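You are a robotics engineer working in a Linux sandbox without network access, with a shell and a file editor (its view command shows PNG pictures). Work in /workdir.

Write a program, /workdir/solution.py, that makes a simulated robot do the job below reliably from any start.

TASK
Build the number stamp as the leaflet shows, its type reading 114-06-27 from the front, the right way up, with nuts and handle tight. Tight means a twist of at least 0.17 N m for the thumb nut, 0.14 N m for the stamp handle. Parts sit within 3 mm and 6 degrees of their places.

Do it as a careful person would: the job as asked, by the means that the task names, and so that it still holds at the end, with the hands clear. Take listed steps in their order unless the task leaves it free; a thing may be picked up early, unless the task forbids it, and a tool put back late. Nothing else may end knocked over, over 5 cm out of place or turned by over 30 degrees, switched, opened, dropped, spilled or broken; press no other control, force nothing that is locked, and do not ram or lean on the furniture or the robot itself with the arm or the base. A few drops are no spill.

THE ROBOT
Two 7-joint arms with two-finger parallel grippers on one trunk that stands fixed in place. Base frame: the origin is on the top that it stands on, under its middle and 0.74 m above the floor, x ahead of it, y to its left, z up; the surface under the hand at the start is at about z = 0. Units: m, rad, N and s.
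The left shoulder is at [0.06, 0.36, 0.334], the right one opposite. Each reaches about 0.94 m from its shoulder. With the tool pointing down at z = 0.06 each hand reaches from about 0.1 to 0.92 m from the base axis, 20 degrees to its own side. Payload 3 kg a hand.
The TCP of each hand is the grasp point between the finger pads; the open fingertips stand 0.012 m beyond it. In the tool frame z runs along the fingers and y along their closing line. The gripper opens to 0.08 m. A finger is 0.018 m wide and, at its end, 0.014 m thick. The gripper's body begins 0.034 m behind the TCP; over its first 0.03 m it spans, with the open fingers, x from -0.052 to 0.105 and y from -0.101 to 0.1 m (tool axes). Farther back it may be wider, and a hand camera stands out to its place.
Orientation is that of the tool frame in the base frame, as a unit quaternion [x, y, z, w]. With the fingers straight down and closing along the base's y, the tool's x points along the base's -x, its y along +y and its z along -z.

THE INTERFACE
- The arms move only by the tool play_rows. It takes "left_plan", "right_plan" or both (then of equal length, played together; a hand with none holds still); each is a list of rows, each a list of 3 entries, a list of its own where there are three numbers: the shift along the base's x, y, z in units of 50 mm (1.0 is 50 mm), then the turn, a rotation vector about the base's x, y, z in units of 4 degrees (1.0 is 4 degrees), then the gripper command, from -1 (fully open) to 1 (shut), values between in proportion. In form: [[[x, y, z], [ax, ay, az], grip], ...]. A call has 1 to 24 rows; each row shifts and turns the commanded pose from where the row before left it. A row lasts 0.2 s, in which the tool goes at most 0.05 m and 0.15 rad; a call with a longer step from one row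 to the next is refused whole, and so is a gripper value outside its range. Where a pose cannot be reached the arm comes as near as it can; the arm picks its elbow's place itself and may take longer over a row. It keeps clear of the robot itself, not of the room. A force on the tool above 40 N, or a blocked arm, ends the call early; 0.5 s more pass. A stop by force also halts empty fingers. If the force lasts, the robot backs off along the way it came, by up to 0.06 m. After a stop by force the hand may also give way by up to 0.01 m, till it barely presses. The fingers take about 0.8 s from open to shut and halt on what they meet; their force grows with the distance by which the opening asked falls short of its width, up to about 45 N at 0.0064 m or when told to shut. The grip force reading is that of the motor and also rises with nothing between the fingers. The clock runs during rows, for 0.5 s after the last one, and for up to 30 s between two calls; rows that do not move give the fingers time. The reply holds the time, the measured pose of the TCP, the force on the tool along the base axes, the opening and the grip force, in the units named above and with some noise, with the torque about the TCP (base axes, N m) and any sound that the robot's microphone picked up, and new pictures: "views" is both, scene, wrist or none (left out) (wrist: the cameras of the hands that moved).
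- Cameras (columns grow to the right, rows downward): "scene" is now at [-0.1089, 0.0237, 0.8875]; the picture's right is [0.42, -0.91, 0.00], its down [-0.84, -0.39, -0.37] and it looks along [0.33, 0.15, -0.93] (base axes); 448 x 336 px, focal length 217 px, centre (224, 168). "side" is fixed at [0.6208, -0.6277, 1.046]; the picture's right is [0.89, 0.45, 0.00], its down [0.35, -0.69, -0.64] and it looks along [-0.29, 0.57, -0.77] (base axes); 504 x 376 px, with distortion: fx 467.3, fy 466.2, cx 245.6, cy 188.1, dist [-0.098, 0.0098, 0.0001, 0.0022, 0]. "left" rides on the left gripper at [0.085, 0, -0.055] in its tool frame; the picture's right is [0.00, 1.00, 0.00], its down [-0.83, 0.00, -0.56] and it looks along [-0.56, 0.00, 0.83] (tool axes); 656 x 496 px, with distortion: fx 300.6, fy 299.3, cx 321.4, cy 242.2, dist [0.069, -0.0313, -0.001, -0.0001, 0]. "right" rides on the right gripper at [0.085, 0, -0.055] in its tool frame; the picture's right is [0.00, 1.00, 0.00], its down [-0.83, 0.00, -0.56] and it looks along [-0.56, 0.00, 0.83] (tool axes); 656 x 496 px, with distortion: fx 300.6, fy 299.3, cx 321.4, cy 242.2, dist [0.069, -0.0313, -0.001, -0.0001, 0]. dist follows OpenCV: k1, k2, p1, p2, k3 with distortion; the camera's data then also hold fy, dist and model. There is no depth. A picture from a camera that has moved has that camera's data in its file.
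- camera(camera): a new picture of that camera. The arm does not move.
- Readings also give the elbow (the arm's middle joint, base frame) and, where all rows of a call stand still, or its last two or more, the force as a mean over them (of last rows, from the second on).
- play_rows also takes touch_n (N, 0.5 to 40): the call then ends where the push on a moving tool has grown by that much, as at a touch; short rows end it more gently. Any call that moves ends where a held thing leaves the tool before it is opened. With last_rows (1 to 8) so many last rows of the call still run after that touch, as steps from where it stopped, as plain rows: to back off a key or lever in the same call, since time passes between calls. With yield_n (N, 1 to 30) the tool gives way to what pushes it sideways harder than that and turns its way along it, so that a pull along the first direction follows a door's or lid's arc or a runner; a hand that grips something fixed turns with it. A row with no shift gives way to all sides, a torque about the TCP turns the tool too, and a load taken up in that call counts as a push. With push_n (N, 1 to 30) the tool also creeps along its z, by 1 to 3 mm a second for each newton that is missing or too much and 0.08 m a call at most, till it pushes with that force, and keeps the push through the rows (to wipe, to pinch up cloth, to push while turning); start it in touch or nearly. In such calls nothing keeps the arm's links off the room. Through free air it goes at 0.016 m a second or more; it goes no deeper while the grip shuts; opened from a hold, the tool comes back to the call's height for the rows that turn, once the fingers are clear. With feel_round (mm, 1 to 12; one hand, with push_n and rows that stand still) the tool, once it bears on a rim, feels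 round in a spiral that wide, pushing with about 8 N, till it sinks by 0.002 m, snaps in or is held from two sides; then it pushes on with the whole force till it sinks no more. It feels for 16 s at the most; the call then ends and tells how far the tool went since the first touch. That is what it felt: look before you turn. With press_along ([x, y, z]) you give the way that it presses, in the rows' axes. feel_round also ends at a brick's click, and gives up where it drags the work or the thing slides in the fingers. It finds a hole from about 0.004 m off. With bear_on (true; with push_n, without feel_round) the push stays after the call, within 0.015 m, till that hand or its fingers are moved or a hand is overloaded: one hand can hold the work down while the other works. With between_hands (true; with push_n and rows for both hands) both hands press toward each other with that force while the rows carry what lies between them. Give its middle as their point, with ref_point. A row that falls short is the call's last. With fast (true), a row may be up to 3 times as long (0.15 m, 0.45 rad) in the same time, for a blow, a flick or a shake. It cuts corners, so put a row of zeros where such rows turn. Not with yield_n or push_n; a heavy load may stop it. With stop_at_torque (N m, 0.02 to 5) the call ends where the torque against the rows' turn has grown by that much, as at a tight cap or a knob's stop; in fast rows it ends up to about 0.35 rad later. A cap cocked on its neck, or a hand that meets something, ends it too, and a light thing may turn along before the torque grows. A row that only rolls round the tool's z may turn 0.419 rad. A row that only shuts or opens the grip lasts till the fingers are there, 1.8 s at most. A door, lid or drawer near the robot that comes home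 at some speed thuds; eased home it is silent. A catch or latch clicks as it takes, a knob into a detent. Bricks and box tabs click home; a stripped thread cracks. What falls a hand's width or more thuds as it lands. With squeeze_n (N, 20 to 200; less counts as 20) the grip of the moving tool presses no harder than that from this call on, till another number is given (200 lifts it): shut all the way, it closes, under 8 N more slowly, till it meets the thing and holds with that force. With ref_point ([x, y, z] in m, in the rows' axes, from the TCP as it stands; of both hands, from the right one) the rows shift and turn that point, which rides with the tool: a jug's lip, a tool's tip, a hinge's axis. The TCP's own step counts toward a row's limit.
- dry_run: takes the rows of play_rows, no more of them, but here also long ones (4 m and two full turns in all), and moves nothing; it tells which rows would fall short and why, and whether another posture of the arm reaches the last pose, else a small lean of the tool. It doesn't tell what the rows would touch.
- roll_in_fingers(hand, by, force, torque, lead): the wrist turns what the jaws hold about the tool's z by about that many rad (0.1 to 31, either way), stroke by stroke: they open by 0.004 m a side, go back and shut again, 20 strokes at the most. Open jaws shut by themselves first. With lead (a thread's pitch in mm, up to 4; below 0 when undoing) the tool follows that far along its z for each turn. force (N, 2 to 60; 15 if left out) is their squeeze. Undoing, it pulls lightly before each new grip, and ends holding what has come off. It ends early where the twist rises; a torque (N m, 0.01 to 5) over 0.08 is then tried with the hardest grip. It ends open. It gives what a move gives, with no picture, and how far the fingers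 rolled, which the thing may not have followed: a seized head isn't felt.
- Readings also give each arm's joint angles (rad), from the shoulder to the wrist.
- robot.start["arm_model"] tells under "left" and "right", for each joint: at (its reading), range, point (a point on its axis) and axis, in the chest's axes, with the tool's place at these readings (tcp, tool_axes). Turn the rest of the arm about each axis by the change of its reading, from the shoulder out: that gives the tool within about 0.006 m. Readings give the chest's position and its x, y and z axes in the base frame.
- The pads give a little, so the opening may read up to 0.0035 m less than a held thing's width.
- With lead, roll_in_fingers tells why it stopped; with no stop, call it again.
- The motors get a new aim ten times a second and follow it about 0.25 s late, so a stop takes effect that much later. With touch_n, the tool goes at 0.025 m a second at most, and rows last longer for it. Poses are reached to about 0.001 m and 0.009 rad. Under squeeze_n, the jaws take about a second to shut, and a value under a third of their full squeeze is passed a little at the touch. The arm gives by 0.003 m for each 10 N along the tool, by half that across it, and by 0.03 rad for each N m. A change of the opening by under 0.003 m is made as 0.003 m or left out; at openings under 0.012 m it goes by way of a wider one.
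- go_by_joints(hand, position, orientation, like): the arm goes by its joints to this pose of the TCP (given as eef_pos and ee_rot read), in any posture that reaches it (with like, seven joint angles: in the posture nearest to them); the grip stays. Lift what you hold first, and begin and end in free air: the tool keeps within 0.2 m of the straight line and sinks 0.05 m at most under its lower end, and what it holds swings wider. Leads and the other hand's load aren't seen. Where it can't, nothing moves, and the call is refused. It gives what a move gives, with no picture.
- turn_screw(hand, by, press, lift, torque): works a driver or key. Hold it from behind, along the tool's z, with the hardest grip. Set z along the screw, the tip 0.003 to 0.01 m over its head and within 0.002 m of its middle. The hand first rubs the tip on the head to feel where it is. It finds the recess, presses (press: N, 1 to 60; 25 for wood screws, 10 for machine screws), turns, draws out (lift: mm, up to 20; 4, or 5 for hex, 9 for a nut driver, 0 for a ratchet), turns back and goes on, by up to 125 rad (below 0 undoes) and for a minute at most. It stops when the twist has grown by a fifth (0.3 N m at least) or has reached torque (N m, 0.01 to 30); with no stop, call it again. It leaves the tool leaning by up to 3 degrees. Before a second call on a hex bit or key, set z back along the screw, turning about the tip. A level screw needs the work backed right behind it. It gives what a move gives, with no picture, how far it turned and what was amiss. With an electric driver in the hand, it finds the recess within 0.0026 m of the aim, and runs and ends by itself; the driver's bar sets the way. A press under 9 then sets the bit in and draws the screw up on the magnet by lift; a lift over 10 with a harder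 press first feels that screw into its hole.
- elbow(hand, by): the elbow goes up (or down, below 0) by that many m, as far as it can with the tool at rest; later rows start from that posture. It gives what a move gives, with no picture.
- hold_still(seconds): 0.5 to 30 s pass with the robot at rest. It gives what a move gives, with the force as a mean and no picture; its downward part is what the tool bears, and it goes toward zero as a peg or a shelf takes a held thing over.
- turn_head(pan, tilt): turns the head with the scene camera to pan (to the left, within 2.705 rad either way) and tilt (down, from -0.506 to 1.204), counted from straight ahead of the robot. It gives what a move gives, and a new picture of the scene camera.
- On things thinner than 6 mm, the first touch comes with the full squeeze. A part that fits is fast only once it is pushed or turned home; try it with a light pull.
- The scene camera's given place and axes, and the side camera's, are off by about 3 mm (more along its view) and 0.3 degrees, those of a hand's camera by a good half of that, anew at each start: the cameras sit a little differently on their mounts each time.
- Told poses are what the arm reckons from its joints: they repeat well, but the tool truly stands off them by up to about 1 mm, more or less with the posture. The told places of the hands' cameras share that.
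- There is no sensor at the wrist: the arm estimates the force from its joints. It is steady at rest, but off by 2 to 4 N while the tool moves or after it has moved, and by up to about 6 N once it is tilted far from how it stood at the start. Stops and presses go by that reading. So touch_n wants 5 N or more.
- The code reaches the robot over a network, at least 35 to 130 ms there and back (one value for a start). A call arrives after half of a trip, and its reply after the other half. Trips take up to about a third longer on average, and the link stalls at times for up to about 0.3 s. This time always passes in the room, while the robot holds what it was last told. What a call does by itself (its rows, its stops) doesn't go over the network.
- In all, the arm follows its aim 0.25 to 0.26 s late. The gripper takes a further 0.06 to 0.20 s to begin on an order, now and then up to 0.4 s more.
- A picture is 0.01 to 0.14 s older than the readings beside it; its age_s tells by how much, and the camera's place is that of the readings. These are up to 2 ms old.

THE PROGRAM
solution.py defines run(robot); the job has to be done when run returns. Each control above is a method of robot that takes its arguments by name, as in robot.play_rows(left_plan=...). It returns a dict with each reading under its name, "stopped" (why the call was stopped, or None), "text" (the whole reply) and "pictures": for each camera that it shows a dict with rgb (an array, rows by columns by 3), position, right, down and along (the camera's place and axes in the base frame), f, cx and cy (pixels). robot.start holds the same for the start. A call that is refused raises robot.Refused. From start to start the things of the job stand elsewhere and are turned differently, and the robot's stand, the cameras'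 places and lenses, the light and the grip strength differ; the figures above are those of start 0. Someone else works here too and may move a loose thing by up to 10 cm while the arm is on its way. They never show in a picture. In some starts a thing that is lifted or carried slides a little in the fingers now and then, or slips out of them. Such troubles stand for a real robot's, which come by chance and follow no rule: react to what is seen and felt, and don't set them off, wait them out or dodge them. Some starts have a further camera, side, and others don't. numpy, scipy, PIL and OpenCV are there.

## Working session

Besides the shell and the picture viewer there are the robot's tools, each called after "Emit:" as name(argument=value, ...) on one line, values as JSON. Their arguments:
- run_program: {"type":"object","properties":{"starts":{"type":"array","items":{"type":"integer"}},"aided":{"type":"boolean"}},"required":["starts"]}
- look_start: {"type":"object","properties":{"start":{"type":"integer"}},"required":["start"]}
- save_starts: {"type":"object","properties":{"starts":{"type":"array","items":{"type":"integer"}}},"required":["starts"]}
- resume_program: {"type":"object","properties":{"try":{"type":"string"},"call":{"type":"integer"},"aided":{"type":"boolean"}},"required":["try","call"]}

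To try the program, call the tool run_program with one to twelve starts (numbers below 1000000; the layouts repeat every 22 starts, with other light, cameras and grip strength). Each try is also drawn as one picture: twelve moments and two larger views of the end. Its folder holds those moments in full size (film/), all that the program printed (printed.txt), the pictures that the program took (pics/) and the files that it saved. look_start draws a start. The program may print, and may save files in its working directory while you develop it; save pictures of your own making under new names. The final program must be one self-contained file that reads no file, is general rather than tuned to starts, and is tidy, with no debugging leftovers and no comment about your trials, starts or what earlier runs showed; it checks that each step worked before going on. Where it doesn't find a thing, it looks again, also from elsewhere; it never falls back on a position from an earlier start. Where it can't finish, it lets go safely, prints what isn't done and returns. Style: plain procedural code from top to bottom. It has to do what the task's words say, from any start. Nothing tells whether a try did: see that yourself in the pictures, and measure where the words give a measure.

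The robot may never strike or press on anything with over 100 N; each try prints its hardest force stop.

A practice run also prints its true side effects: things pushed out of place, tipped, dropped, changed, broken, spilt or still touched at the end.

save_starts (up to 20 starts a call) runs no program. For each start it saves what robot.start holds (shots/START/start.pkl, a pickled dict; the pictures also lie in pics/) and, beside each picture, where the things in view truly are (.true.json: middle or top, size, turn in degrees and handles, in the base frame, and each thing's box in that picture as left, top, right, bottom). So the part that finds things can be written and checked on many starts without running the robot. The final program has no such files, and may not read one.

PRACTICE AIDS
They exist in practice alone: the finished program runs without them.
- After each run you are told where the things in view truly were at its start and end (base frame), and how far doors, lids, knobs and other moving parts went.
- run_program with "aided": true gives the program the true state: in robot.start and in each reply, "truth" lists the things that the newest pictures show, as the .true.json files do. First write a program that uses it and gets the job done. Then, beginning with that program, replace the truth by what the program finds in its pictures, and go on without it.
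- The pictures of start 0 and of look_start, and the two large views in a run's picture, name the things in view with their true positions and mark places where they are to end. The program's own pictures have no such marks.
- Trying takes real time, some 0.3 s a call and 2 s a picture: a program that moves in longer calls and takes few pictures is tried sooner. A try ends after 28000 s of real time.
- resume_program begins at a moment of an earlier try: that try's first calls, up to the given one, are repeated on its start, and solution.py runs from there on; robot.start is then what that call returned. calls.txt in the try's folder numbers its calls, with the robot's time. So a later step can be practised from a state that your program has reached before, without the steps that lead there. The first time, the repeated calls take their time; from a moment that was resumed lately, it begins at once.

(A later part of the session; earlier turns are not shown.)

```bash
cd /workdir/dev && cat p5_find.py
```

```text
# ---------------------------------------------------------------- finding things

BENCH = (-110.0, 720.0, -820.0, 820.0)
LOOKS = {  # height of the face that shows; its colour and spread; its patch; the plain patch round it; the play
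    "leaflet": (8, (0.45, 0.25, 0.14), (0.3, 0.08, 0.08), (-205, 205, -94, -70), (-225, 225, -120, -70), (12, 12, 0, 0, 0, 0.05)),
    "jig": (14, (-0.4, 0.25, 0.26), (0.4, 0.1, 0.1), (-128, 128, -33, 33), (-140, 140, -45, 45), (7, 7, 0, 0, 0, 0.05)),
    "rack": (16, (0.0, 0.48, -0.07), (0.5, 0.13, 0.15), (-88, 88, -78, 78), (-102, 102, -92, 92), (8, 8, 0, 0, 0, 0.07)),
    "frame": (12, (0.05, 0.44, -0.6), (0.9, 0.25, 0.3), (-113, 113, -15, 15), (-124, 124, -26, 26), (8, 7, 0, 0, 0, 0.05)),
    "rest": (8, (0.2, 0.4, -0.03), (0.4, 0.13, 0.13), (-66, 66, -23, 23), (-78, 78, -33, 33), (8, 6, 0, 0, 0, 0.07)),
    "handle": (30, (-0.2, 1.05, 0.16), (0.7, 0.35, 0.2), (-10, 10, -10, 10), (-22, 22, -22, 22), (8, 8, 0, 0, 0, 0)),
    "cover": (8, (0.14, 0.07, 0.14), (0.25, 0.07, 0.05), (-112, 112, -13, 13), (-124, 124, -27, 27), (12, 7, 0, 0, 0, 0.06)),
    "nut": (15, (0.4, 0.24, 0.2), (0.45, 0.08, 0.08), (-9, 9, -9, 9), (-17, 17, -17, 17), (5, 5, 0, 0, 0, 0)),
    "type": (41, (0.55, 0.28, 0.14), (0.35, 0.1, 0.09), (-5, 5, -8, 8), (-11, 11, -14, 14), (3, 3, 0, 0, 0, 0.2)),
}
LIES_ON = {"cover": ("jig", "rest", "nut", "frame", "rack"), "rest": ("cover",), "jig": ("frame", "cover"), "frame": ("jig",),
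           "type": ("jig", "frame", "rack")}
POCKETS = [place(x, y, 5) for y in (-56, 0, 56) for x in (-69, -23, 23, 69)]
STROKES = {  # the middle lines of the signs on the labels
    "-": [(-3.2, 0), (3.2, 0)],
    "0": [(0, 6.7), (2.3, 5.5), (3, 1.4), (2.3, -2.7), (0, -3.8), (-2.3, -2.7), (-3, 1.4), (-2.3, 5.5), (0, 6.7)],
    "1": [(-3, 4.5), (0.3, 6.7), (0.3, -3.7), (-3.2, -3.7), (3.4, -3.7)],
    "2": [(-3, 4.5), (-1.6, 6.4), (1.2, 6.5), (2.9, 4.8), (2.4, 2.5), (-2.2, -1.7), (-3.2, -3.7), (3.3, -3.7)],
    "3": [(-3, 4.8), (-1.5, 6.5), (1.3, 6.5), (2.8, 4.8), (2, 2.5), (-0.5, 1.6), (2.4, 0.6), (3.1, -1.7), (1.5, -3.7),
          (-1.5, -3.7), (-3.2, -1.9)],
    "4": [(2, -3.9), (2, 6.6), (1.2, 6.6), (-3.7, -1.3), (3.8, -1.3)],
    "5": [(2.8, 6.5), (-2.4, 6.5), (-2.7, 1.9), (0.5, 2.7), (2.8, 1.3), (3.1, -1.4), (1.3, -3.7), (-1.5, -3.7), (-3.1, -2.2)],
    "6": [(2.8, 5.2), (1, 6.7), (-1.6, 6), (-3, 2.5), (-2.7, -2), (0, -3.8), (2.6, -2.6), (3, 0.3), (1, 2.5), (-2.8, 1)],
    "7": [(-3.3, 6.5), (3.2, 6.5), (0.3, 1.5), (-1, -3.8)],
    "8": [(0, 1.7), (2.3, 2.8), (2.7, 5.2), (0, 6.8), (-2.7, 5.2), (-2.3, 2.8), (2.6, 0.4), (3, -2.2), (0, -3.9), (-3, -2.2),
          (-2.6, 0.4), (0, 1.7)],
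    "9": [(-2.8, -2.4), (-1, -3.9), (1.6, -3.2), (3, 0.3), (2.7, 4.8), (0, 6.6), (-2.6, 5.4), (-3, 2.5), (-1, 0.3), (2.8, 1.8)],
}


def tints(view):
    """Each pixel's brightness, redness and blueness, counted from the green of the bench."""
    if "tints" not in view:
        image = view["image"]
        red, green, blue = np.moveaxis(image, 2, 0)
        bench = image[(green > 1.12 * red) & (green > 1.1 * blue) & (view["free"] > 0)]
        bench = np.median(bench, axis=0) if len(bench) > 2000 else np.array([92, 120, 94])
        red, green, blue = np.moveaxis(np.log((image + 8) / (bench + 8)), 2, 0)
        view["tints"] = np.stack([(red + green + blue) / 3, red - green, blue - green], 2).astype(np.float32)
    return view["tints"]


def likeness(views, points, name):
    """How much each point has a part's colour, as a mean over the views that see it."""
    colour, spread = LOOKS[kind(name)][1:3]
    total, count = np.zeros(points.shape[:-1]), np.zeros(points.shape[:-1])
    for view in views:
        pixels = project(view, points)
        seen = is_free(view, pixels)
        total += seen * np.exp(-0.5 * (((sample(tints(view), pixels) - colour) / spread) ** 2).sum(-1))
        count += seen
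    return total / np.maximum(count, 1)


def open_ground(name, corner, cell, size):
    """A map of the cells that belong neither to the robot nor to a thing that the part can't lie on."""
    ground = np.ones(size, np.uint8)
    for ball in [MAST[0], *foot_balls("left"), *foot_balls("right")]:
        cv2.circle(ground, np.int32((ball[:2] - corner)[::-1] / cell), int((ball[3] + 10) / cell), 0, -1)
    for other, P in state["places"].items():
        if other != name and kind(other) not in LIES_ON.get(kind(name), ()):
            solids = boxes((-230, 230, -96, 300, 0, 1)) if other == "leaflet" else shape(other)["solids"]
            for outline_points in corners(P @ solids):
                cv2.fillConvexPoly(ground, cv2.convexHull(np.int32(np.rint((outline_points[:, 1::-1] - corner[::-1]) / cell))), 0)
    return cv2.erode(ground, np.ones((3, 3), np.uint8))


def patches(name, views, region, count, height=None):
    """The level poses within a region at which a part's colour fills its outline best, with their scores."""
    z, _, _, inner, outer, _ = LOOKS[kind(name)]
    cell = 3.0 if inner[1] > 50 else 1.5
    x, y = np.meshgrid(np.arange(*region[:2], cell), np.arange(*region[2:], cell), indexing="ij")
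    alike = likeness(views, np.stack([x, y, 0 * x + (height or z)], 2), name).astype(np.float32)
    alike *= open_ground(name, np.array(region[::2]), cell, x.shape)
    half = int(np.hypot(outer[0], outer[2]) / cell) + 1
    u, v = np.mgrid[-half:half + 1, -half:half + 1] * cell
    yaws = {"nut": [0], "handle": [0], "type": np.radians(np.arange(-180, 0, 15))}.get(kind(name), np.radians(np.arange(-180, 0, 4)))
    scores = []
    for yaw in yaws:
        a, b = u * np.cos(yaw) + v * np.sin(yaw), v * np.cos(yaw) - u * np.sin(yaw)
        within, about = ((a >= x0) & (a <= x1) & (b >= y0) & (b <= y1) for x0, x1, y0, y1 in (inner, outer))
        if name == "rest":
            within &= (np.abs(a) > 54) | (np.abs(b) < 5)
        kernel = within / within.sum() - (about & ~within) / (about & ~within).sum()
        scores.append(cv2.filter2D(alike, -1, kernel, borderType=cv2.BORDER_CONSTANT))
    best, turn = np.max(scores, axis=0), np.argmax(scores, axis=0)
    found = []
    while len(found) < count and best.max() > 0.1:
        i = np.unravel_index(best.argmax(), best.shape)
        found.append((float(best[i]), place(x[i], y[i], 0, yaws[turn[i]])))
        best[np.hypot(x - x[i], y - y[i]) < max(15, inner[1] / 4)] = -1
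    return found


def bench_region(views):
    """The limits in x and y of the green top that the robot stands on."""
    xs, ys = np.arange(*BENCH[:2], 10), np.arange(*BENCH[2:], 10)
    x, y = np.meshgrid(xs, ys, indexing="ij")
    green = np.zeros(x.shape, bool)
    for view in views:
        pixels = project(view, np.stack([x, y, 0 * x], 2))
        green |= is_free(view, pixels) & (np.abs(sample(tints(view), pixels)[..., 1:]).max(2) < 0.1)
    rows, columns = xs[green.mean(1) > 0.2], ys[green.mean(0) > 0.3]
    return (rows[0], rows[-1], columns[0], columns[-1]) if len(rows) and len(columns) else BENCH


def region_about(T, reach):
    x0, x1, y0, y1 = state["bench"]
    return max(T[0, 3] - reach, x0), min(T[0, 3] + reach, x1), max(T[1, 3] - reach, y0), min(T[1, 3] + reach, y1)


def settle(name, views, T):
    """Fits a part from a rough level pose, trying the ways in which it may lie."""
    wide = np.array(LOOKS[kind(name)][5])
    if name == "cover":
        T, _ = fit(name, views, raised(T, 4), wide, (3, 3, 6, 0, 0.05, 0.02))
        tries = [(place(*T[:2, 3], z, yaw_of(T)) @ spin(0, roll)) for z, roll in
                 ((0, 0), (12, 0), (7, 0.3), (7, -0.3), (10, 0.6), (10, -0.6))]
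        fits = [fit(name, views, P, (6, 4, 0, 0, 0.06, 0.015), (3, 3, 3, 0.1, 0.03, 0.02)) for P in tries]
        T, met = max(fits, key=lambda found: found[1] - 0.08 * abs(found[0][2, 1]))
        level = place(*T[:2, 3], 12 * (T[2, 3] > 7), yaw_of(T))
        flat, flat_met = fit(name, views, level, (3, 2, 0, 0, 0, 0.01), (2, 2, 0, 0, 0, 0.01))
        return (flat, flat_met) if flat_met > met - 0.12 else (T, met)
    if name == "frame":
        tab = likeness(views, carry(T, [[(x, s * y, 5) for x in (-5, 0, 5) for y in (20, 23, 26)] for s in (1, -1)]), "handle")
        T = T @ spin(2, np.pi * (tab[0].sum() > tab[1].sum()))
    return fit(name, views, T, wide, wide / 2)


def find(name, views, region):
    """The best fitting pose of a part within a region, or None."""
    spots = patches(name, views, region, {"nut": 12, "handle": 4, "rest": 6}.get(kind(name), 3))
    fits = [(*settle(name, views, T), score) for score, T in spots]
    T, met, score = max(fits, key=lambda found: found[1] + found[2], default=(None, 0, 0))
    trace("find", name, [(f[0][:3, 3].round(), round(f[1], 2), round(f[2], 2)) for f in fits])
    return T if met > 0.45 else None


def sign_picture(sign, blur):
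    """How a sign shows on its label, at four pixels to the mm."""
    picture = np.ones((69, 45), np.float32)
    cv2.polylines(picture, [np.int32(np.rint(np.array(STROKES[sign]) * [4, -4] + [22, 34]))], False, 0.2, 8)
    if sign != "-":
        picture[58:65, 2:43] = 0.35
    return cv2.GaussianBlur(picture, (0, 0), blur)[2:-2, 2:-2]


def read_label(views, T):
    """The sign on the type at a pose, how well it matches, and the pose in which it stands the right way up."""
    x, y = np.meshgrid(np.arange(-6.25, 6.3, 0.25), np.arange(9.25, -9.3, -0.25))
    points = carry(T, np.stack([x, y, 0 * x + 36], 2))
    scores = {(sign, turn): [] for sign in STROKES for turn in (0, 2)}
    seen = [(cv2.contourArea(np.float32(pixels[[0, 0, -1, -1], [0, -1, -1, 0]])), view, pixels)
            for view in views for pixels in [project(view, points)] if is_free(view, pixels).all()]
    for area, view, pixels in sorted(seen, key=lambda sight: -sight[0])[:3]:
        label = sample(view["image"], pixels, cv2.INTER_CUBIC)[..., 1]
        for (sign, turn), matches in scores.items():
            picture = sign_picture(sign, 1 + 60 / np.sqrt(area + 20))
            matches.append(cv2.matchTemplate(np.rot90(label, turn).copy(), picture, cv2.TM_CCOEFF_NORMED).max())
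    sign, turn = max(scores, key=lambda key: sum(scores[key]))
    return sign, np.mean(scores[sign, turn] or [0]), T @ spin(2, (sign != "-") * turn * np.pi / 2)
```

```bash
cd /workdir/dev && cat p6_plan.py
```

```text
# ---------------------------------------------------------------- choosing grasps

TILTS = np.radians([0, 10, -10, 20, -20, 30, -30, 40, -40, 50, 60])
TIPPING_TILTS = np.radians([62, 58, 54, 50, 66, -36, -40, -44])
ACROSS, LENGTHWISE, ROUND = (0, 180), (90, 270), range(0, 360, 20)
ALONG = (0, 25, -25, 50, -50, 75, -75, 100, -100)
HOLDS = {  # the turns of the jaws in degrees, the width between them, places along the part, the fingertips' height, cost
    "frame": [(ACROSS, 32, ALONG[:3], 2, 0), (ACROSS, 32, ALONG[:3], 7.5, 0.1)],
    "end": [(ACROSS, 32, (STUD, -STUD), 7.5, 0), (LENGTHWISE, 14.6, (STUD, -STUD), 17, 0.3)],
    "type": [(ACROSS, 20, [0], 18, 0), (ACROSS, 20, [0], 25, 0.8), (LENGTHWISE, 14, [0], 18, 1.5), (LENGTHWISE, 14, [0], 25, 2.3)],
    "cover": [(ACROSS, 30, ALONG, -5, 0), (ACROSS, 30, ALONG, 0.5, 0.2), (range(0, 360, 30), 6, [0], 8.8, 4)],
    "nut": [(ROUND, 23, [0], 2.5, 0)],
    "handle": [(ROUND, 30, [0], 16, 0)],
}
TIPPING_HEIGHT = {"type": 33.5, "nut": 14.5, "handle": 29.0}


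def is_fallen(name, T):
    return kind(name) in TIPPING_HEIGHT and lean_of(T) > 0.8


def grasps(name, T):
    """The ways to hold a part that has a pose, cheapest first: cost, the tool's pose in the part's axes, width."""
    found = []
    if is_fallen(name, T):
        upward, width = np.arctan2(T[2, 1], T[2, 0]), HOLDS[kind(name)][0][1]
        if kind(name) == "type":
            upward = np.round(upward / (np.pi / 2)) * np.pi / 2
            width -= 6 * abs(np.sin(upward))
        for (rank, tilt), shift in itertools.product(enumerate(TIPPING_TILTS), np.arange(0, 10, 1.5)):
            G = place(0, 0, TIPPING_HEIGHT[kind(name)], upward) @ place(shift, yaw=np.pi * (tilt < 0)) @ spin(1, tilt) @ DOWN
            found.append((0.1 * rank + 0.3 * shift, G, width))
    else:
        for yaws, width, places, floor, cost in HOLDS[kind(name)]:
            for yaw, x, tilt in itertools.product(yaws, places, TILTS):
                G = place(x, 0, floor + FINGERTIP * np.cos(tilt) + 9 * abs(np.sin(tilt)), np.radians(yaw)) @ spin(1, tilt) @ DOWN
                found.append((cost + (x / 55) ** 2 + 2 * abs(tilt) + 2 * tilt ** 2, G, width))
    return sorted(found, key=lambda grasp: grasp[0])


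def as_gripped(name, T):
    """The pose to which grasps refer: a cover that lies canted is taken with level jaws at its lower edge."""
    if name != "cover":
        return T
    roll = np.arcsin(T[2, 1])
    return raised(T @ spin(0, -roll), -min(15 * abs(np.sin(roll)), T[2, 3]))


def hover_above(tool, carried, solids):
    """The pose straight above a tool pose at which the hand and what it carries are free to travel."""
    lifts = np.arange(30.0, 130, 10)
    moving = np.array([raised(tool, lift) for lift in lifts])[:, None] @ carried
    clear = (lowest(moving) >= LOOSE_TOP + 12) & (box_gap(moving, solids) >= 16)
    return raised(tool, lifts[clear.argmax()] if clear.any() else 70)


def access(name, hand, T, G, width, drops=(0,), onward=()):
    """How a hand can come down to hold a part at a pose: least cost, postures above it, jaws' opening, drop."""
    solids = obstacles(name)
    near = solids[np.array([point_gap(T[:3, 3], [solid]) for solid in solids]) < 260]
    for drop, (spare, margin) in itertools.product(drops, ((16, 3), (10, 1.5), (6, 1))):
        tool = raised(T, drop) @ G
        path = np.array([raised(tool, lift) for lift in (0, 15, 30)])[:, None]
        fingers, body = path @ finger_boxes(width, spare, margin), path @ BODY
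        if (box_gap(fingers, near).min() > 0.2 and lowest(tool @ finger_boxes(width, spare)) > 0.2 and lowest(body).min() > 3
                and box_gap(body, np.concatenate([near, raised(T, drop) @ shape(name)["solids"]])).min() > 3
                and box_gap(G @ finger_boxes(width + spare), shape(name)["solids"]) > 0.2):
            carried = np.concatenate([BODY, finger_boxes(width + spare), inv(G) @ shape(name)["solids"]])
            Q, costs = postures_along(hand, [hover_above(tool, carried, near), tool, *onward], solids)
            costs = costs + (16 - spare) / 15 + drop / 10
            return {"cost": costs.min(initial=np.inf), "Q": Q, "costs": costs, "jaws": width + spare, "drop": drop}
    return {"cost": np.inf}


def is_barred(barred, hand, tool):
    """Whether this hand has failed at about this pose before."""
    return any(norm(shift) < 20 and norm(turn) < 0.4 for h, T in barred if h == hand for shift, turn in [difference(T, tool)])


def rolled(tool):
    """The poses that a wrist has to pass for a useful stroke."""
    return [tool @ spin(2, angle) for angle in (0.6, 0, -0.6)]


def plan_move(name, T, goals, barred=(), limit=12.0, drops=(0,), plumb=False):
    """The cheapest way for one hand to take a part from a pose to one of the goals, or None."""
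    best, known = None, {}
    for (cost, G, width), hand in itertools.product(grasps(name, T), OTHER):
        if cost + 0.6 > limit:
            break
        tool = as_gripped(name, T) @ G
        if plumb and G[2, 2] > -0.999 or is_barred(barred, hand, tool):
            continue
        taking = access(name, hand, as_gripped(name, T), G, width)
        for goal in goals if cost + taking["cost"] + 0.3 < limit else []:
            key = hand, width, (np.round(goal @ G, 1) + 0).tobytes()
            if key not in known:
                known[key] = access(name, hand, goal, G, width, drops, rolled(goal @ G) * plumb)
                known[key]["cost"] += np.inf if is_barred(barred, hand, goal @ G) else 0
            putting = known[key]
            if cost + taking["cost"] + putting["cost"] < limit:
                totals = cost + taking["costs"][:, None] + putting["costs"] + detour(putting["Q"], taking["Q"][:, None])
                if totals.min() < limit:
                    limit = totals.min() - 0.1
                    best = {"hand": hand, "G": G, "width": width, "goal": goal, "take": taking, "put": putting,
                            "q": taking["Q"][totals.min(1).argmin()], "cost": limit}
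    return best


def free_spots(name):
    """Bare places on the bench where a part can be set down, the handiest first."""
    spots = [place(x, y, 0, -np.pi / 2) for x in range(200, 461, 20) for y in range(-400, 401, 20)]
    room = box_gap(np.array(spots)[:, None] @ shape(name)["solids"], obstacles(name), 60.0)
    handy = np.array([np.hypot(T[0, 3] - 370, T[1, 3] / 2) for T in spots]) - 5 * room
    found = []
    for k in np.argsort(handy):
        if room[k] > 22 and all(norm(spots[k][:2, 3] - T[:2, 3]) > 70 for T in found):
            found.append(spots[k])
    return found[:8]


def plan_relay(name, T, goals, barred, plumb):
    """A way to stand a part on the bench, at a place from which it can go on to one of the goals, or None."""
    for spot in free_spots(name):
        turned_spots = [spot @ spin(2, yaw) for yaw in np.radians(range(0, 360, 30 if kind(name) == "type" else 180))]
        if not is_fallen(name, T):
            turned_spots = [P for P in turned_spots if not goals or plan_move(name, P, goals, limit=5, plumb=plumb)]
        elif kind(name) != "type":
            turned_spots = [spot @ spin(2, yaw) for yaw in np.radians(range(0, 360, 30))]
        plan = turned_spots and plan_move(name, T, turned_spots, barred, drops=(0, 8, 16) if kind(name) == "nut" else (0,))
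        if plan:
            return plan
    return None


def trail(T, end, heading, length):
    """The poses, 20 mm apart, of the frame as it trails behind an end that is pulled in a straight line."""
    start = carry(T, [end, 0, 0])
    angle = yaw_of(spin(2, -heading) @ T @ spin(2, np.pi * (end < 0)))
    return np.array([place(*start, heading) @ place(gone, yaw=2 * np.arctan(np.tan(angle / 2) * np.exp(-gone / 150)))
                     @ place(-abs(end)) @ spin(2, np.pi * (end < 0)) for gone in range(0, length + 1, 20)])


def plan_drag(T, goals, barred):
    """A way to pull the frame, which is too heavy to lift by an end, to where its middle can be gripped, or None."""
    solids, posts = obstacles("frame"), np.vstack([MAST[:1], foot_balls("left"), foot_balls("right")])
    best = {"cost": np.inf}
    for length, end, heading in itertools.product((80, 140, 200, 260), (STUD, -STUD), np.radians(range(0, 360, 20))):
        path = trail(T, end, heading, length)
        swept = path[1:, None] @ shape("frame")["solids"]
        if (length / 200 > best["cost"] or box_gap(swept, solids).min() < 6 or path[:, 0, 3].min() < min(T[0, 3], 60) - 10
                or (point_gap(posts[:, :3] * [1, 1, 0], swept[:, 0]) < posts[:, 3] + 6).any()):
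            continue
        onward = plan_move("frame", path[-1], goals, limit=min(4, best["cost"] - length / 200))
        for (cost, G, width), hand in itertools.product(grasps("end", T) if onward else [], OTHER):
            cost += length / 200 + onward["cost"] - 3
            if G[0, 3] == end and cost < best["cost"] and not is_barred(barred, hand, T @ G):
                way = access("frame", hand, T, G, width, onward=path[2::2] @ G)
                moving = (path @ G)[:, None] @ np.concatenate([BODY, finger_boxes(width, 16)])
                if cost + way["cost"] < best["cost"] and box_gap(moving, solids).min() > 3:
                    best = {"hand": hand, "G": G, "width": width, "take": way, "put": way, "path": path, "goal": path[-1],
                            "q": way["Q"][way["costs"].argmin()], "cost": cost + way["cost"]}
    return best if "path" in best else None
```

```bash
cd /workdir/dev && cat p7_do.py p8_hand.py
```

```text
# ---------------------------------------------------------------- looking round

SURVEY = {"left": [(230, 480, 400), (380, 300, 430), (380, 60, 430), (200, 150, 400)],
          "right": [(230, -480, 400), (380, -300, 430), (200, -170, 400)]}
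THINGS = ("leaflet", "jig", "rack", "frame", "rest", "cover", "handle", "nut 1", "nut 2")


def looking_at(x, y, distance, yaw=0.0, slant=0.0):
    """The tool's pose that points its camera at a place on the bench."""
    return place(x, y, 0, yaw) @ spin(1, -slant) @ place(z=distance) @ spin(1, 0.598) @ DOWN @ place(-85, 0, 55)


def clear_the_way():
    for hand in OTHER:
        T = tool_pose(hand)
        glide(hand, raised(T, max(0, 345 - T[2, 3])))
        glide(hand, place(min(0, 480 - T[0, 3])) @ tool_pose(hand))
    for hand in sorted(OTHER, key=lambda h: tool_pose(h)[1, 3] * MIRROR[h]):
        park(hand)


def calibrate(hand):
    views = []
    for width in (16, 46, 80):
        set_jaws(hand, width)
        views.append(look(hand))
    state["mount"][hand], met = camera_mount(views)
    state["calibrated"].add(hand)
    trace("mount", hand, state["mount"][hand][:3, 3], met)


def view_from(hand, T):
    """A list with the view from a pose of the tool, empty if the hand can't get there."""
    if not go_to(hand, T):
        return []
    if hand not in state["calibrated"]:
        calibrate(hand)
    if opening(hand) < 75:
        set_jaws(hand, 80)
    return [look(hand)]


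def wide_views():
    hands = sorted(SURVEY, key=lambda hand: bool(state["parked"][hand]))
    return [view for hand in hands for point in SURVEY[hand] for view in view_from(hand, looking_at(*point))]


def close_views(T, count=3):
    """Views down on a place from near by and from different sides, with whichever hand gets there."""
    x, y = np.clip(T[:2, 3], (170, -600), (470, 600))
    views = []
    for hand in sorted(OTHER, key=lambda h: y * MIRROR[h] + 150 * bool(state["parked"][h])):
        for yaw in np.radians([0, 120, -120, 60, -60, 180]):
            if len(views) < count:
                views += view_from(hand, looking_at(x, y, 225, yaw, 0.42))
    return views


def note(name, T):
    """Keeps a thing's pose; the fronts of the jig and the rack are the sides that face the robot."""
    state["places"][name] = T @ spin(2, np.pi * (name in ("jig", "rack") and T[1, 0] > 0))
    state["missing"].pop(name, None)


def lose(name):
    state["missing"][name] = state["places"].pop(name)


def read_rack(views):
    """Notes the type that stand in the rack's pockets, with their signs."""
    for k, pocket in enumerate(POCKETS):
        name = f"type {k}"
        if name not in state["out of rack"]:
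            T, _ = fit(name, views, state["places"]["rack"] @ pocket, (3, 3, 0, 0, 0, 0), (2, 2, 0, 0, 0, 0.03))
            sign, match, T = read_label(views, T)
            trace("type", k, sign, round(match, 2))
            if match > 0.55:
                note(name, T)
                state["signs"][name] = sign
            elif name in state["places"]:
                lose(name)


def survey():
    """Finds the things on the bench. What doesn't show at first is looked for from elsewhere."""
    views = wide_views()
    state["bench"] = bench_region(views)
    for name in THINGS:
        T = find(name, views, state["bench"])
        if T is not None:
            note(name, T)
    for name in ("jig", "rack", "frame", "cover", "handle", "nut 1", "nut 2"):
        if name not in state["places"] and not locate(name):
            return name
    read_rack(close_views(state["places"]["rack"], 2) or views)
    return None


def search_places(name):
    """Sets of views, each with the region that it covers: round where a part was last, then everywhere."""
    if name in state["missing"]:
        yield close_views(state["missing"][name]), region_about(state["missing"][name], 150)
    yield wide_views(), state["bench"]
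    for x, y in itertools.product((400, 230), (0, 280, -280, 540, -540)):
        yield close_views(place(x, y), 2), region_about(place(x, y), 190)


def locate(name):
    """Looks for a thing till it is found. Tells whether it was."""
    for views, region in search_places(name):
        if kind(name) == "type" and name not in state["out of rack"]:
            rack = find("rack", views, region_about(state["places"]["rack"], 220))
            if rack is not None:
                note("rack", rack)
                read_rack(views)
            if name in state["places"]:
                return True
        T = find(name, views, region) if views else None
        if T is not None:
            note(name, T)
            return True
    return False


# ---------------------------------------------------------------- handling parts

def shows(name, view, T, met):
    """Whether a view bears out that a part is at a fitted pose: by its edges, and by its label or colour."""
    if is_fallen(name, T) or name == "cover":
        return met > 0.45
    if kind(name) == "type":
        return met > 0.5 and read_label([view], T)[1] > 0.55
    z, _, _, (x0, x1, y0, y1) = LOOKS[kind(name)][:4]
    x, y = np.meshgrid(np.linspace(x0, x1, 12), np.linspace(y0, y1, 6))
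    colour = likeness([view], carry(T, np.stack([x, y, 0 * x + z], 2)), name).mean()
    trace("colour", name, float(colour))
    return met > 0.45 and colour > 0.08


def sight(name, hand, reach):
    """Looks at a part that is thought to be within reach of its known place. Tells whether it is."""
    view, T = look(hand), state["places"][name]
    turn = 0 if kind(name) in ("nut", "handle") and not is_fallen(name, T) else 0.006 * reach
    T, met = fit(name, [view], T, (reach, reach, 0, 0, 0, turn), (3, 3, 0, 0, 0, turn))
    if not shows(name, view, T, met):
        lose(name)
        return False
    if kind(name) == "type" and not is_fallen(name, T):
        state["signs"][name], _, T = read_label([view], T)
    note(name, T)
    return True


def refit_held(hand, view):
    """Corrects where the held part sits in the fingers, in which it may have sunk or swung."""
    name, in_hand = state["held"][hand]
    tool = view["tool"]
    pads = place(*tool[:3, 3], np.arctan2(-tool[0, 1], tool[1, 1]))
    turn, long = 0.01 * (kind(name) not in ("nut", "handle")), name in ("frame", "cover")
    T, met = fit(name, [view], tool @ in_hand, (0,) * 6, (0.3 * long, 1, 1, turn, turn, turn), pads)
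    if met < 0.7:
        slid, slid_met = fit(name, [view], tool @ in_hand, (6 * long, 0, 7, 0, 20 * turn, 0), (2 * long, 1, 2, turn, 5 * turn, turn), pads)
        slid_met > met + 0.1 and trace("slid?", float(met), float(slid_met), (inv(tool) @ slid)[:3, 3] - in_hand[:3, 3], np.degrees(lean_of(slid)))
        if slid_met > met + 0.2:
            T = slid
    state["held"][hand], view["held"][name] = (name, inv(tool) @ T), T
    held_truth(hand, view, met)


def come_over(hand, way):
    """Takes the arm to the handiest of the postures from which it can come down in a way that was planned."""
    return travel(hand, way["Q"][np.argmin(way["costs"] + detour(way["Q"], joints(hand)))])


def let_go(hand, jaws):
    name, in_hand = state["held"].pop(hand)
    note(name, tool_pose(hand) @ in_hand)
    set_jaws(hand, jaws)
    rise(hand)


def take(name, plan):
    """Picks a part up as planned. Tells whether it is in the hand, or None if it isn't as the plan assumed."""
    hand, G, planned, sign = plan["hand"], plan["G"], state["places"][name], state["signs"].get(name)
    set_jaws(hand, plan["take"]["jaws"])
    if not travel(hand, plan["q"]):
        return False
    for reach, height in ((7, 18), (2, 3)):
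        if not sight(name, hand, reach):
            return None
        T = state["places"][name]
        shift, turn = difference(planned, T)
        if norm(shift) > 8 or norm(turn) > 0.15 or state["signs"].get(name) != sign:
            return None
        T = as_gripped(name, T)
        glide(hand, raised(T @ G, height), 8, **({"touch_n": 8} if height < 10 else {}))
    glide(hand, T @ G, 2, touch_n=6)
    shift, turn = difference(T @ G, tool_pose(hand))
    trace("at grasp", shift, np.degrees(turn))
    if norm(shift) > 3.5 or norm(turn) > 0.06:
        return False
    set_jaws(hand, 0)
    stand(hand, 3)
    if abs(opening(hand) - plan["width"]) > 3.5:
        trace("bad grip", opening(hand))
        set_jaws(hand, plan["take"]["jaws"])
        lose(name)
        return False
    turn = 0 if kind(name) in ("nut", "handle") else 0.02
    T, _ = fit(name, [look(hand)], T, (0,) * 6, (1.5, 1.5, 0, 0, 0, turn))
    in_hand = inv(tool_pose(hand)) @ T
    state["held"][hand] = name, in_hand
    state["out of rack"].add(name)
    del state["places"][name]
    if "path" not in plan:
        rise(hand)
    return hand in state["held"] or None


def refit_host(host, view):
    T, met = fit(host, [view], state["places"][host], (3, 3, 0, 0, 0, 0.01), (2, 2, 0.3 * (host == "frame"), 0, 0, 0.01))
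    if met > 0.4:
        state["places"][host] = T
        state["places"].update({name: T @ seat for name, seat in state["built"].items()})
    return met > 0.4


def line_up(hand, host, seat, height):
    """Looks at the held part and its host and moves it to a height over its seat. Gives the tool's pose at the seat."""
    view = look(hand)
    refit_held(hand, view)
    name, in_hand = state["held"][hand]
    if name != "frame":
        refit_host(host, view)
    aim = state["places"][host] @ seat @ inv(in_hand)
    glide(hand, raised(aim, height), 6)
    return aim


def insert(hand, host, seat, entry):
    """Lowers the held part onto a seat, given in its host's axes, which it enters from this height."""
    for attempt in range(4):
        for height in (entry + 7, entry + 2):
            if hand not in state["held"]:
                return False
            aim = line_up(hand, host, seat, height)
        glide(hand, raised(aim, -2.5), 2, touch_n=7)
        tell("down", hand); trace("err", difference(aim, tool_pose(hand))[0], np.degrees(difference(aim, tool_pose(hand))[1]))
        if attempt and hand in state["held"] and tool_pose(hand)[2, 3] > aim[2, 3] + 2.5:
            stand(hand, 5, push_n=6, feel_round=3, press_along=[0, 0, -1])
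            tell("felt", hand); trace("err", difference(aim, tool_pose(hand))[0])
        if tool_pose(hand)[2, 3] < aim[2, 3] + 2.5:
            return hand in state["held"]
        glide(hand, raised(aim, entry + 7), 4)
    return False


def set_down(hand, plan=None):
    """Stands the held part on the bench: as planned, else on any bare place that the hand can get to."""
    name, in_hand = state["held"][hand]
    yaw = yaw_of(tool_pose(hand) @ in_hand) + np.pi / 2
    goals = [spot @ spin(2, yaw + turn) for spot in free_spots(name) for turn in (0, 0.8, -0.8)]
    for goal in ([plan["goal"]] if plan else []) + goals:
        way = access(name, hand, goal, inv(in_hand), opening(hand), (0, 2, 6, 11, 16))
        if way["cost"] < np.inf and come_over(hand, way):
            refit_held(hand, look(hand))
            aim = raised(goal, way["drop"]) @ inv(state["held"][hand][1])
            glide(hand, raised(aim, 14), 8)
            glide(hand, raised(aim, -2), 2, touch_n=6)
            if hand in state["held"]:
                let_go(hand, way["jaws"])
                note(name, place(*state["places"][name][:2, 3], 0, yaw_of(state["places"][name])))
        if hand not in state["held"]:
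            return


def drag(hand, plan):
    """Pulls the held frame along the bench as planned."""
    offset = place(*difference(plan["path"][0] @ plan["G"], tool_pose(hand))[0])
    for goal in offset @ plan["path"][1:] @ plan["G"]:
        if not (hand in state["held"] and in_reach(hand, rows_to(hand, goal, 7)) and glide(hand, goal, 7)):
            break
    if hand in state["held"]:
        let_go(hand, plan["put"]["jaws"])


def is_seated(name, hand, goal):
    """Looks whether a part sits at its goal, and notes its pose."""
    view = look(hand)
    turn = 0 if kind(name) in ("nut", "handle") else 0.03
    T, met = fit(name, [view], goal, (2, 2, 0, 0, 0, 0), (2, 2, 2, 0.02, 0.02, turn))
    shift, turn = difference(goal, T)
    seated = shows(name, view, T, met) and norm(shift[:2]) < 2.5 and abs(shift[2]) < 2.2 and norm(turn) < 0.07
    trace("seated", name, seated, shift, np.degrees(turn), float(met))
    note(name, raised(T, -shift[2]))
    if not seated:
        lose(name)
    return seated


def deliver(name, host, seats, entry, finish, plumb=False):
    """Brings a part to one of its seats on a host, by way of the bench where need be, and finishes it there."""
    barred, sign = [], state["signs"].get(name)
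    for _ in range(state.get('tries', 9)):
        if name not in state["places"] and not locate(name) or state["signs"].get(name) != sign:
            return False
        T, goals = state["places"][name], [state["places"][host] @ seat for seat in seats]
        awry = is_fallen(name, T) or name == "cover" and abs(T[2, 1]) > 0.05
        direct = None if awry else plan_move(name, T, goals, barred, 5.5, plumb=plumb)
        plan = direct or plan_relay(name, T, goals, barred, plumb) or name == "frame" and plan_drag(T, goals, barred)
        if not plan:
            trace("no plan", name, T[:3].ravel())
            lose(name)
            barred.clear()
            continue
        hand, seat = plan["hand"], inv(state["places"][host]) @ plan["goal"]
        trace("=====", name, sign, "direct" if direct else "relay", hand, plan["cost"], plan["G"][:3].ravel(), plan["take"]["jaws"], plan["put"]["jaws"], T[:3, 3])
        if direct and name in ("frame", "cover") and come_over(hand, plan["put"]):
            refit_host(host, look(hand))
        taken = take(name, plan)
        if taken and "path" in plan:
            drag(hand, plan)
        elif taken and direct and come_over(hand, plan["put"]) and insert(hand, host, seat, entry):
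            if finish(name, plan, state["places"][host] @ seat):
                if host == "frame":
                    state["built"][name] = seat
                    note(name, state["places"][host] @ seat)
                return True
        elif taken is False or direct and hand in state["held"]:
            barred.append((hand, as_gripped(name, T) @ plan["G"]))
        rise(hand)
        if hand in state["held"]:
            set_down(hand, None if direct else plan)
    return False


def leave(name, plan, goal):
    let_go(plan["hand"], plan["put"]["jaws"])
    return is_seated(name, plan["hand"], goal)
```

```bash
cd /workdir/dev && cat p9_job.py dbg.py x7.py x11.py dl.py lib.py; cat tr.sh sm.sh
```

```text
# ---------------------------------------------------------------- the job

TEXT = "114-06-27"
TWIST = {"nut": 0.2, "handle": 0.17}  # N m, a little over the 0.17 and 0.14 that count as tight
THREAD = 5.5  # how far a nut or the handle goes down its stud, at 1 mm a turn


def roll(hand, way):
    """Rolls the upright tool about its axis as far as the wrist has room, clockwise for way 1. Gives the angle."""
    Q = joints(hand) + np.outer(way * MIRROR[hand] * 0.4 * np.arange(1, 12), np.eye(7)[6])
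    inside = np.where(way * MIRROR[hand] > 0, JOINT_MAX[6] - Q[:, 6], Q[:, 6] - JOINT_MIN[6]) > 0.3
    count = np.cumprod(inside & (arm_room(hand, Q, obstacles(), joints(OTHER[hand])) > -8)).sum()
    rows = [[[0, 0, 0], list(way * tool_pose(hand)[:3, 2] * np.degrees(0.4) / 4), state["grip"][hand]]] * count
    while rows and not in_reach(hand, rows):
        rows = rows[:-2]
    return 0.4 * len(rows) if rows and not call("play_rows", **{hand + "_plan": rows})["stopped"] else 0.0


def regrip(hand, point, width):
    """Centres the open, upright jaws on a point and shuts them. Tells whether they meet a thing of this width."""
    glide(hand, place(*point, yaw_of(tool_pose(hand) @ DOWN)) @ DOWN, 4, touch_n=12)
    set_jaws(hand, 0)
    return abs(opening(hand) - width) < 3.5


def run_down(name, plan, home, angle):
    """Turns a gripped part by strokes till the jaws slip on it. Tells whether the wrist then feels it tight."""
    hand, turned = plan["hand"], 0.0
    for _ in range(40):
        turned += roll(hand, 1)
        set_jaws(hand, plan["width"] + 8)
        roll(hand, -1)
        if not regrip(hand, carry(home, [0, 0, plan["G"][2, 3] + max(0.5, THREAD - 1 - turned / 6)]), plan["width"]):
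            return False
        if turned > angle:
            break
    stopped = call("roll_in_fingers", hand=hand, by=3, torque=TWIST[kind(name)], lead=1.0)["stopped"]
    st("checked %s" % stopped, hand, name, home)
    return "torque asked for" in (stopped or "")


def screw_home(name, plan, goal):
    """Screws a part that is held on its stud down. Tells whether it is tight and lies on what it clamps."""
    hand, home, angle = plan["hand"], raised(goal, -THREAD), 48
    del state["held"][hand]
    note(name, home)
    st("contact", hand, name, home)
    roll(hand, -1)
    for _ in range(4):
        tight = run_down(name, plan, home, angle)
        set_jaws(hand, plan["put"]["jaws"])
        rise(hand)
        view = look(hand)
        T, met = fit(name, [view], raised(home, 3), (0, 0, 5, 0, 0, 0), (0.5, 0.5, 2, 0, 0, 0))
        gap = T[2, 3] - home[2, 3]
        trace("screwed", name, tight, float(gap), float(met), shows(name, view, T, met))
        if tight and gap < 2.5:
            return True
        if not regrip(hand, carry(home, [0, 0, plan["G"][2, 3] + 2]), plan["width"]):
            break
        angle = 8 + 7 * max(gap, 0)
    set_jaws(hand, plan["put"]["jaws"])
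    lose(name)
    return False


def set_type(slot, sign):
    for _ in range(3):
        names = [name for name, known in state["signs"].items() if known == sign and name not in state["built"]]
        if names and deliver(names[0], "frame", [place(PITCH * (slot - 4), 0, -2)], 17, leave):
            return True
        if names and state["signs"][names[0]] == sign:
            break
        read_rack(close_views(state["places"]["rack"]))
    return False


def round_seats(x, z):
    return [place(x, 0, z, yaw) for yaw in np.radians(ROUND)]


def build():
    """Does the leaflet's steps in their order. Gives what is left undone, or None."""
    clear_the_way()
    missing = survey()
    checkpoint("survey")
    if missing:
        return f"nothing is built, as the {missing} can't be found"
    if not deliver("frame", "jig", [place(z=17)], 7, leave):
        return "the frame is not in the jig, and nothing is built on it"
    checkpoint("frame")
    for slot, sign in enumerate(TEXT):
        if not set_type(slot, sign):
            return f"the type '{TEXT[slot:]}', the cover, the nuts and the handle are not fitted"
    checkpoint("type")
    if not deliver("cover", "frame", [place(z=34), place(z=34, yaw=np.pi)], 13, leave):
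        return "the cover, the nuts and the handle are not fitted"
    checkpoint("cover")
    for name, x in (("nut 1", -STUD), ("nut 2", STUD)):
        if not deliver(name, "frame", round_seats(x, 45), 3, screw_home, plumb=True):
            return "the nuts are not both tight, and the handle is not fitted"
    checkpoint("nuts")
    if not deliver("handle", "frame", round_seats(0, 47.5), 3, screw_home, plumb=True):
        return "the handle is not tight"
    return None


import pickle, time, os
np.set_printoptions(precision=2, suppress=True, linewidth=250)
def trace(*a):
    open('trace.txt', 'a').write('[%d %.0f] ' % (state.get('calls', 0), state['reading']['clock']) + ' '.join(str(round(x, 2) if isinstance(x, float) else x) for x in a) + '\n')
class Counted:
    def __init__(s, r): s.r = r; s.Refused = r.Refused; s.start = r.start
    def __getattr__(s, n):
        def f(**k):
            out = getattr(s.r, n)(**k)
            state['calls'] = state.get('calls', 0) + 1
            if out.get('truth'): state['truth'] = out['truth']
            if out.get('stopped'): trace('STOP', n, out['stopped'])
            return out
        return f
_look = look
def look(hand):
    v = _look(hand); state['n'] = state.get('n', 0) + 1; v['n'] = state['n']
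    pickle.dump(({**v, 'image': np.clip(v['image'] + .5, 0, 255).astype(np.uint8), 'truth': state.get('truth')}, dict(state['places'])), open('v%03d.pkl' % state['n'], 'wb'))
    return v
_fit = fit
def fit(name, views, T, *a, **k):
    U, met = _fit(name, views, T, *a, **k)
    if state.get('logfits'):
        d = difference(T, U); trace('  fit', name, [v.get('n') for v in views], 'at', U[:3, 3], 'moved', d[0], np.degrees(d[1]), 'met', float(met))
        pickle.dump((name, [v.get('n') for v in views], U), open('fits.pkl', 'ab'))
    return U, met
def checkpoint(tag):
    trace('CHECKPOINT', tag); pickle.dump({k: v for k, v in state.items() if k not in ('robot', 'reading')}, open(f'state_{tag}.pkl', 'wb'))
def begin(robot, file=None):
    state.update(robot=Counted(robot), reading=robot.start, places={}, held={}, missing={}, signs={}, calibrated=set(), grip={h: -1.0 for h in OTHER}, parked={h: None for h in OTHER}, mount={h: np.eye(4) for h in OTHER})
    state['out of rack'] = set(); state['built'] = {}
    if file: state.update(pickle.load(open(file, 'rb')))
def force(hand): return np.array(state['reading'][hand + '_contact_force'])
def tell(tag, hand):
    r = state['reading']; trace(tag, tool_pose(hand)[:3, 3], 'F', force(hand), 'M', r[hand + '_moment'], 'open', opening(hand), 'grip', r[hand + '_grasp_force'], '|', ' / '.join(l for l in r['text'].split('\n') if not l.startswith(('left_', 'right_', 'chest', 'head', 'clock', 'truth')))[:420])

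MIDDLE = {'type': (0, 0, 18), 'nut': (0, 0, 7.5), 'handle': (0, 0, 18), 'cover': (0, 0, 7.5), 'frame': (0, -7, 23)}
def truth_of(name, T):
    c = carry(T, MIDDLE[kind(name)]); ts = [t for t in state.get('truth') or [] if kind(name) in t['name']]
    return min(ts, key=lambda t: norm(np.array(t['centre']) * 1000 - c), default=None), c
def held_truth(hand, view, met):
    name, in_hand = state['held'][hand]; T = view['tool'] @ in_hand; t, c = truth_of(name, T)
    if t:
        e = (np.array(t['centre']) * 1000 - c) @ view['tool'][:3, :3]
        if np.abs(e).max() > 1.3 or t['tilt'] > 2 or met < 0.45 or state.get('verbose'): trace('HELD', view.get('n'), name, 'true-believed', e.round(1), 'true in tool', carry(inv(view['tool']), np.array(t['centre']) * 1000).round(1), 'tilt', t['tilt'], 'believed', round(np.degrees(lean_of(T)), 1), 'met', float(met))
def st(tag, hand, name, goal):
    t, c = truth_of(name, goal); r = state['reading']
    trace(tag, (tool_pose(hand)[:3, 3] - goal[:3, 3]).round(1), 'lean %.1f' % np.degrees(lean_of(tool_pose(hand) @ DOWN)), 'Fz', force(hand)[2], 'Mz', r[hand + '_moment'][2], 'op %.1f' % opening(hand), 'g', r[hand + '_grasp_force'], '|', t['centre'], t['yaw'], t['tilt'], [l for l in r['text'].split('\n') if 'sound' in l or 'short' in l or 'reach' in l or 'heard' in l])

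def run(robot):
    begin(robot); state['tries'] = 4
    undone = build(); trace('RESULT', undone); print(undone)
    for hand in OTHER: park(hand)

def run(robot):
    begin(robot); P = state['places']; state['tries'] = 4; clear_the_way(); survey()
    rng = np.random.default_rng(int(abs(P['frame'][0, 3] * 1000)))
    assert deliver('frame', 'jig', [place(z=17)], 7, leave)
    for slot, sign in enumerate(TEXT[:3]): set_type(slot, sign)
    names = [n for n in state['signs'] if n not in state['built']] + ['nut 1', 'nut 2', 'handle']
    for k, name in enumerate(names):
        T = P[name]; plan = plan_move(name, T, [s @ spin(2, a) for s in free_spots(name)[:3] for a in (0, np.pi)])
        if not plan or not take(name, plan): continue
        hand = plan['hand']; G = plan['G']; where = ['rack', 'bench', 'frame'][k % 3] if kind(name) == 'type' else ['bench', 'frame'][rng.integers(2)]
        for _ in range(8):
            goal = {'rack': place(*rng.normal(0, 25, 2), 0) @ T, 'bench': free_spots(name)[rng.integers(3)], 'frame': P['frame'] @ place(rng.uniform(-20, 80), rng.normal(0, 8))}[where].copy()
            goal[2, 3] = rng.uniform(65, 120); goal = goal @ spin(2, rng.normal(0, 0.4)) @ spin(rng.integers(2), rng.normal(0, 0.25))
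            if go_to(hand, goal @ G): break
        if hand not in state['held']: continue
        v = list(rng.normal(0, 0.25, 2)) + [0]; g = 1 - (plan['width'] + 6) / 40
        before = tool_pose(hand) @ G; state['held'].pop(hand)
        call('play_rows', **{hand + '_plan': [[v, [0, 0, 0], 1]] + [[v, [0, 0, 0], g]] * 3}); state['grip'][hand] = g
        stand(hand, 8); rise(hand)
        views = close_views(before)
        trace('DROP', name, where, before[:3, 3].round(), [v['n'] for v in views])
        pickle.dump((name, where, before, [v['n'] for v in views], state['bench']), open('drops.pkl', 'ab'))
    views = wide_views(); pickle.dump((None, None, None, [v['n'] for v in views], state['bench']), open('drops.pkl', 'ab'))
from lib import *
def loadv(d,n):
    v,P=pickle.load(open(d+'/v%03d.pkl'%n,'rb')); v['image']=v['image'].astype(np.float32); v.pop('tints',None); return v,P
def drops(runs=('030_start2','030_start13','030_start19')):
    out=[]
    for r in runs:
        d='/workdir/runs/'+r; f=open(d+'/drops.pkl','rb'); L=[]
        while True:
            try: L.append(pickle.load(f))
            except EOFError: break
        wide=L[-1][3]; taken=[]
        allt=[t for n in wide for t in loadv(d,n)[0]['truth']]
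        for name,where,before,ns,bench in L[:-1]:
            ns=ns or wide; P=loadv(d,ns[0])[1]
            cand=[t for n in ns for t in loadv(d,n)[0]['truth'] if kind(name) in t['name'] and 'rack' not in t['name']]+[t for t in allt if kind(name) in t['name'] and 'rack' not in t['name']]
            known=[carry(T,[0,0,18 if kind(k)=='type' else 7.5]) for k,T in P.items() if kind(k)==kind(name)]+taken
            cand=[t for t in cand if all(norm(np.array(t['centre'])*1000-c)>6 for c in known)]
            t=min(cand,key=lambda t:norm(np.array(t['centre'])[:2]*1000-before[:2,3])); c=np.array(t['centre'])*1000; taken.append(c)
            out.append(dict(d=d,name=name,where=where,before=before,ns=ns,bench=bench,t=t,c=c,wide=wide))
    return out
if __name__=='__main__':
    D=drops(); pickle.dump(D,open('/tmp/drops.pkl','wb')); ims=[]
    for i,e in enumerate(D):
        print(i,e['name'],e['where'],'moved %.0f'%norm(e['c'][:2]-e['before'][:2,3]),e['c'],e['t']['tilt'],len(e['ns']))
        vs=[loadv(e['d'],n)[0] for n in e['ns']]; v=max(vs,key=lambda v:is_free(v,project(v,e['c'][None]))[0]*1000-norm(v['eye'][:3,3]-e['c']))
        im=crop(v,[],45,2,at=e['c']).copy(); cv2.putText(im,str(i),(3,16),0,.55,(255,255,0),2); ims.append(im)
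    sheet(ims,7)
import glob, pickle, json, os, time, sys
for _f in ['p1_base','p2_motion','p3_vision','p4_parts','p5_find','p6_plan','p7_do','p8_hand']:
    if os.path.exists(f'/workdir/dev/{_f}.py'): exec(compile(open(f'/workdir/dev/{_f}.py').read(), _f, 'exec'))
np.set_printoptions(precision=2,suppress=True,linewidth=200)
def trace(*a): pass
def rundir(n): return sorted(glob.glob(f'/workdir/runs/008_start{n}')+glob.glob(f'/workdir/runs/009_start{n}')+glob.glob(f'/workdir/runs/010_start{n}'))[-1]
def pics(n,kind=''): return [pickle.load(open(f,'rb')) for f in sorted(glob.glob(rundir(n)+f'/snap_*{kind}*.pkl'))]
def mk(p): return make_view(p['hand'],p,p['tool'],p['opening'],p['q'])
def truth(n):
    out={}
    ts=[t for p in pics(n) for t in p['truth'] or []]
    for f in glob.glob(f'/workdir/shots/{n}/pics/*.true.json'): ts+=json.load(open(f))['things']
    for t in ts:
        c=np.array(t['centre'])*1000
        if not any(norm(c-np.array(u['centre'])*1000)<5 for u in out.get(t['name'],[])): out.setdefault(t['name'],[]).append(t)
    return out
state.update(mount={h:np.eye(4) for h in OTHER},places={},held={},missing={},signs={})
def calib(n):
    f=f'/tmp/mount{n}.pkl'
    if not os.path.exists(f):
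        P=pics(n)[:11]; pickle.dump({P[i]['hand']:camera_mount([mk(p) for p in P[i:i+3]])[0] for i in (0,6)},open(f,'wb'))
    state['mount']=pickle.load(open(f,'rb'))
def true_pose(t,kind_):
    c=np.array(t['centre'])*1000; T=place(c[0],c[1],t['foot_top_z'][0]*1000,np.radians(t['yaw']))
    return T@place(y=7) if kind_=='frame' else T
def overlay(v,items,scale=3):
    im=cv2.resize(np.clip(v['image'],0,255).astype(np.uint8),None,fx=scale,fy=scale,interpolation=cv2.INTER_CUBIC)
    for name,T in items:
        for u in project(v,carry(T,edges_in_sight(name)(v,T)[:,:3])): cv2.circle(im,(int((u[0]+.5)*scale),int((u[1]+.5)*scale)),1,(0,255,255),-1)
    return im
def crop(v,items,half=60,scale=3,at=None):
    im=np.pad(overlay(v,items,scale),((900,900),(900,900),(0,0))); u=(np.clip(project(v,items[0][1][:3,3]+[0,0,12] if at is None else at),0,[655,495])*scale).astype(int)+900; h=int(half*scale)
    return im[u[1]-h:u[1]+h,u[0]-h:u[0]+h][::-1,::-1]
def sheet(ims,cols,f='/tmp/m.png'):
    ims=list(ims)+[0*ims[0]]*(-len(ims)%cols); cv2.imwrite(f,np.vstack([np.hstack(ims[i:i+cols]) for i in range(0,len(ims),cols)])[...,::-1])
d=${1:-$(ls -dt /workdir/runs/* | head -1)}; case $d in /*) ;; *) d=/workdir/runs/$d;; esac; echo $d
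grep -v -e 'STOP play_rows stopped in row.*changed by as much' -e 'travel True' -e '] find' -e '] type' $d/trace.txt | sed -e 's/left joints allow[^/]*//; s/right joints allow[^/]*//; s/the force on the tool changed by as much as was asked.*/TOUCH/; s/  */ /g; s/\[ /[/g; s/ \]/]/g'
for r in "$@"; do sh /workdir/dev/tr.sh $r | grep -e runs/ -e '=====.*relay' -e 'screwed.*False' -e RESULT -e '] no ' -e 'STOP' -e HELD -e LOST -e 'slid?' -e 'seated.*False' -e 'bad grip' -e felt | grep -v -e 'torque asked' -e 'it sank' | cut -c1-${W:-170}; done
```

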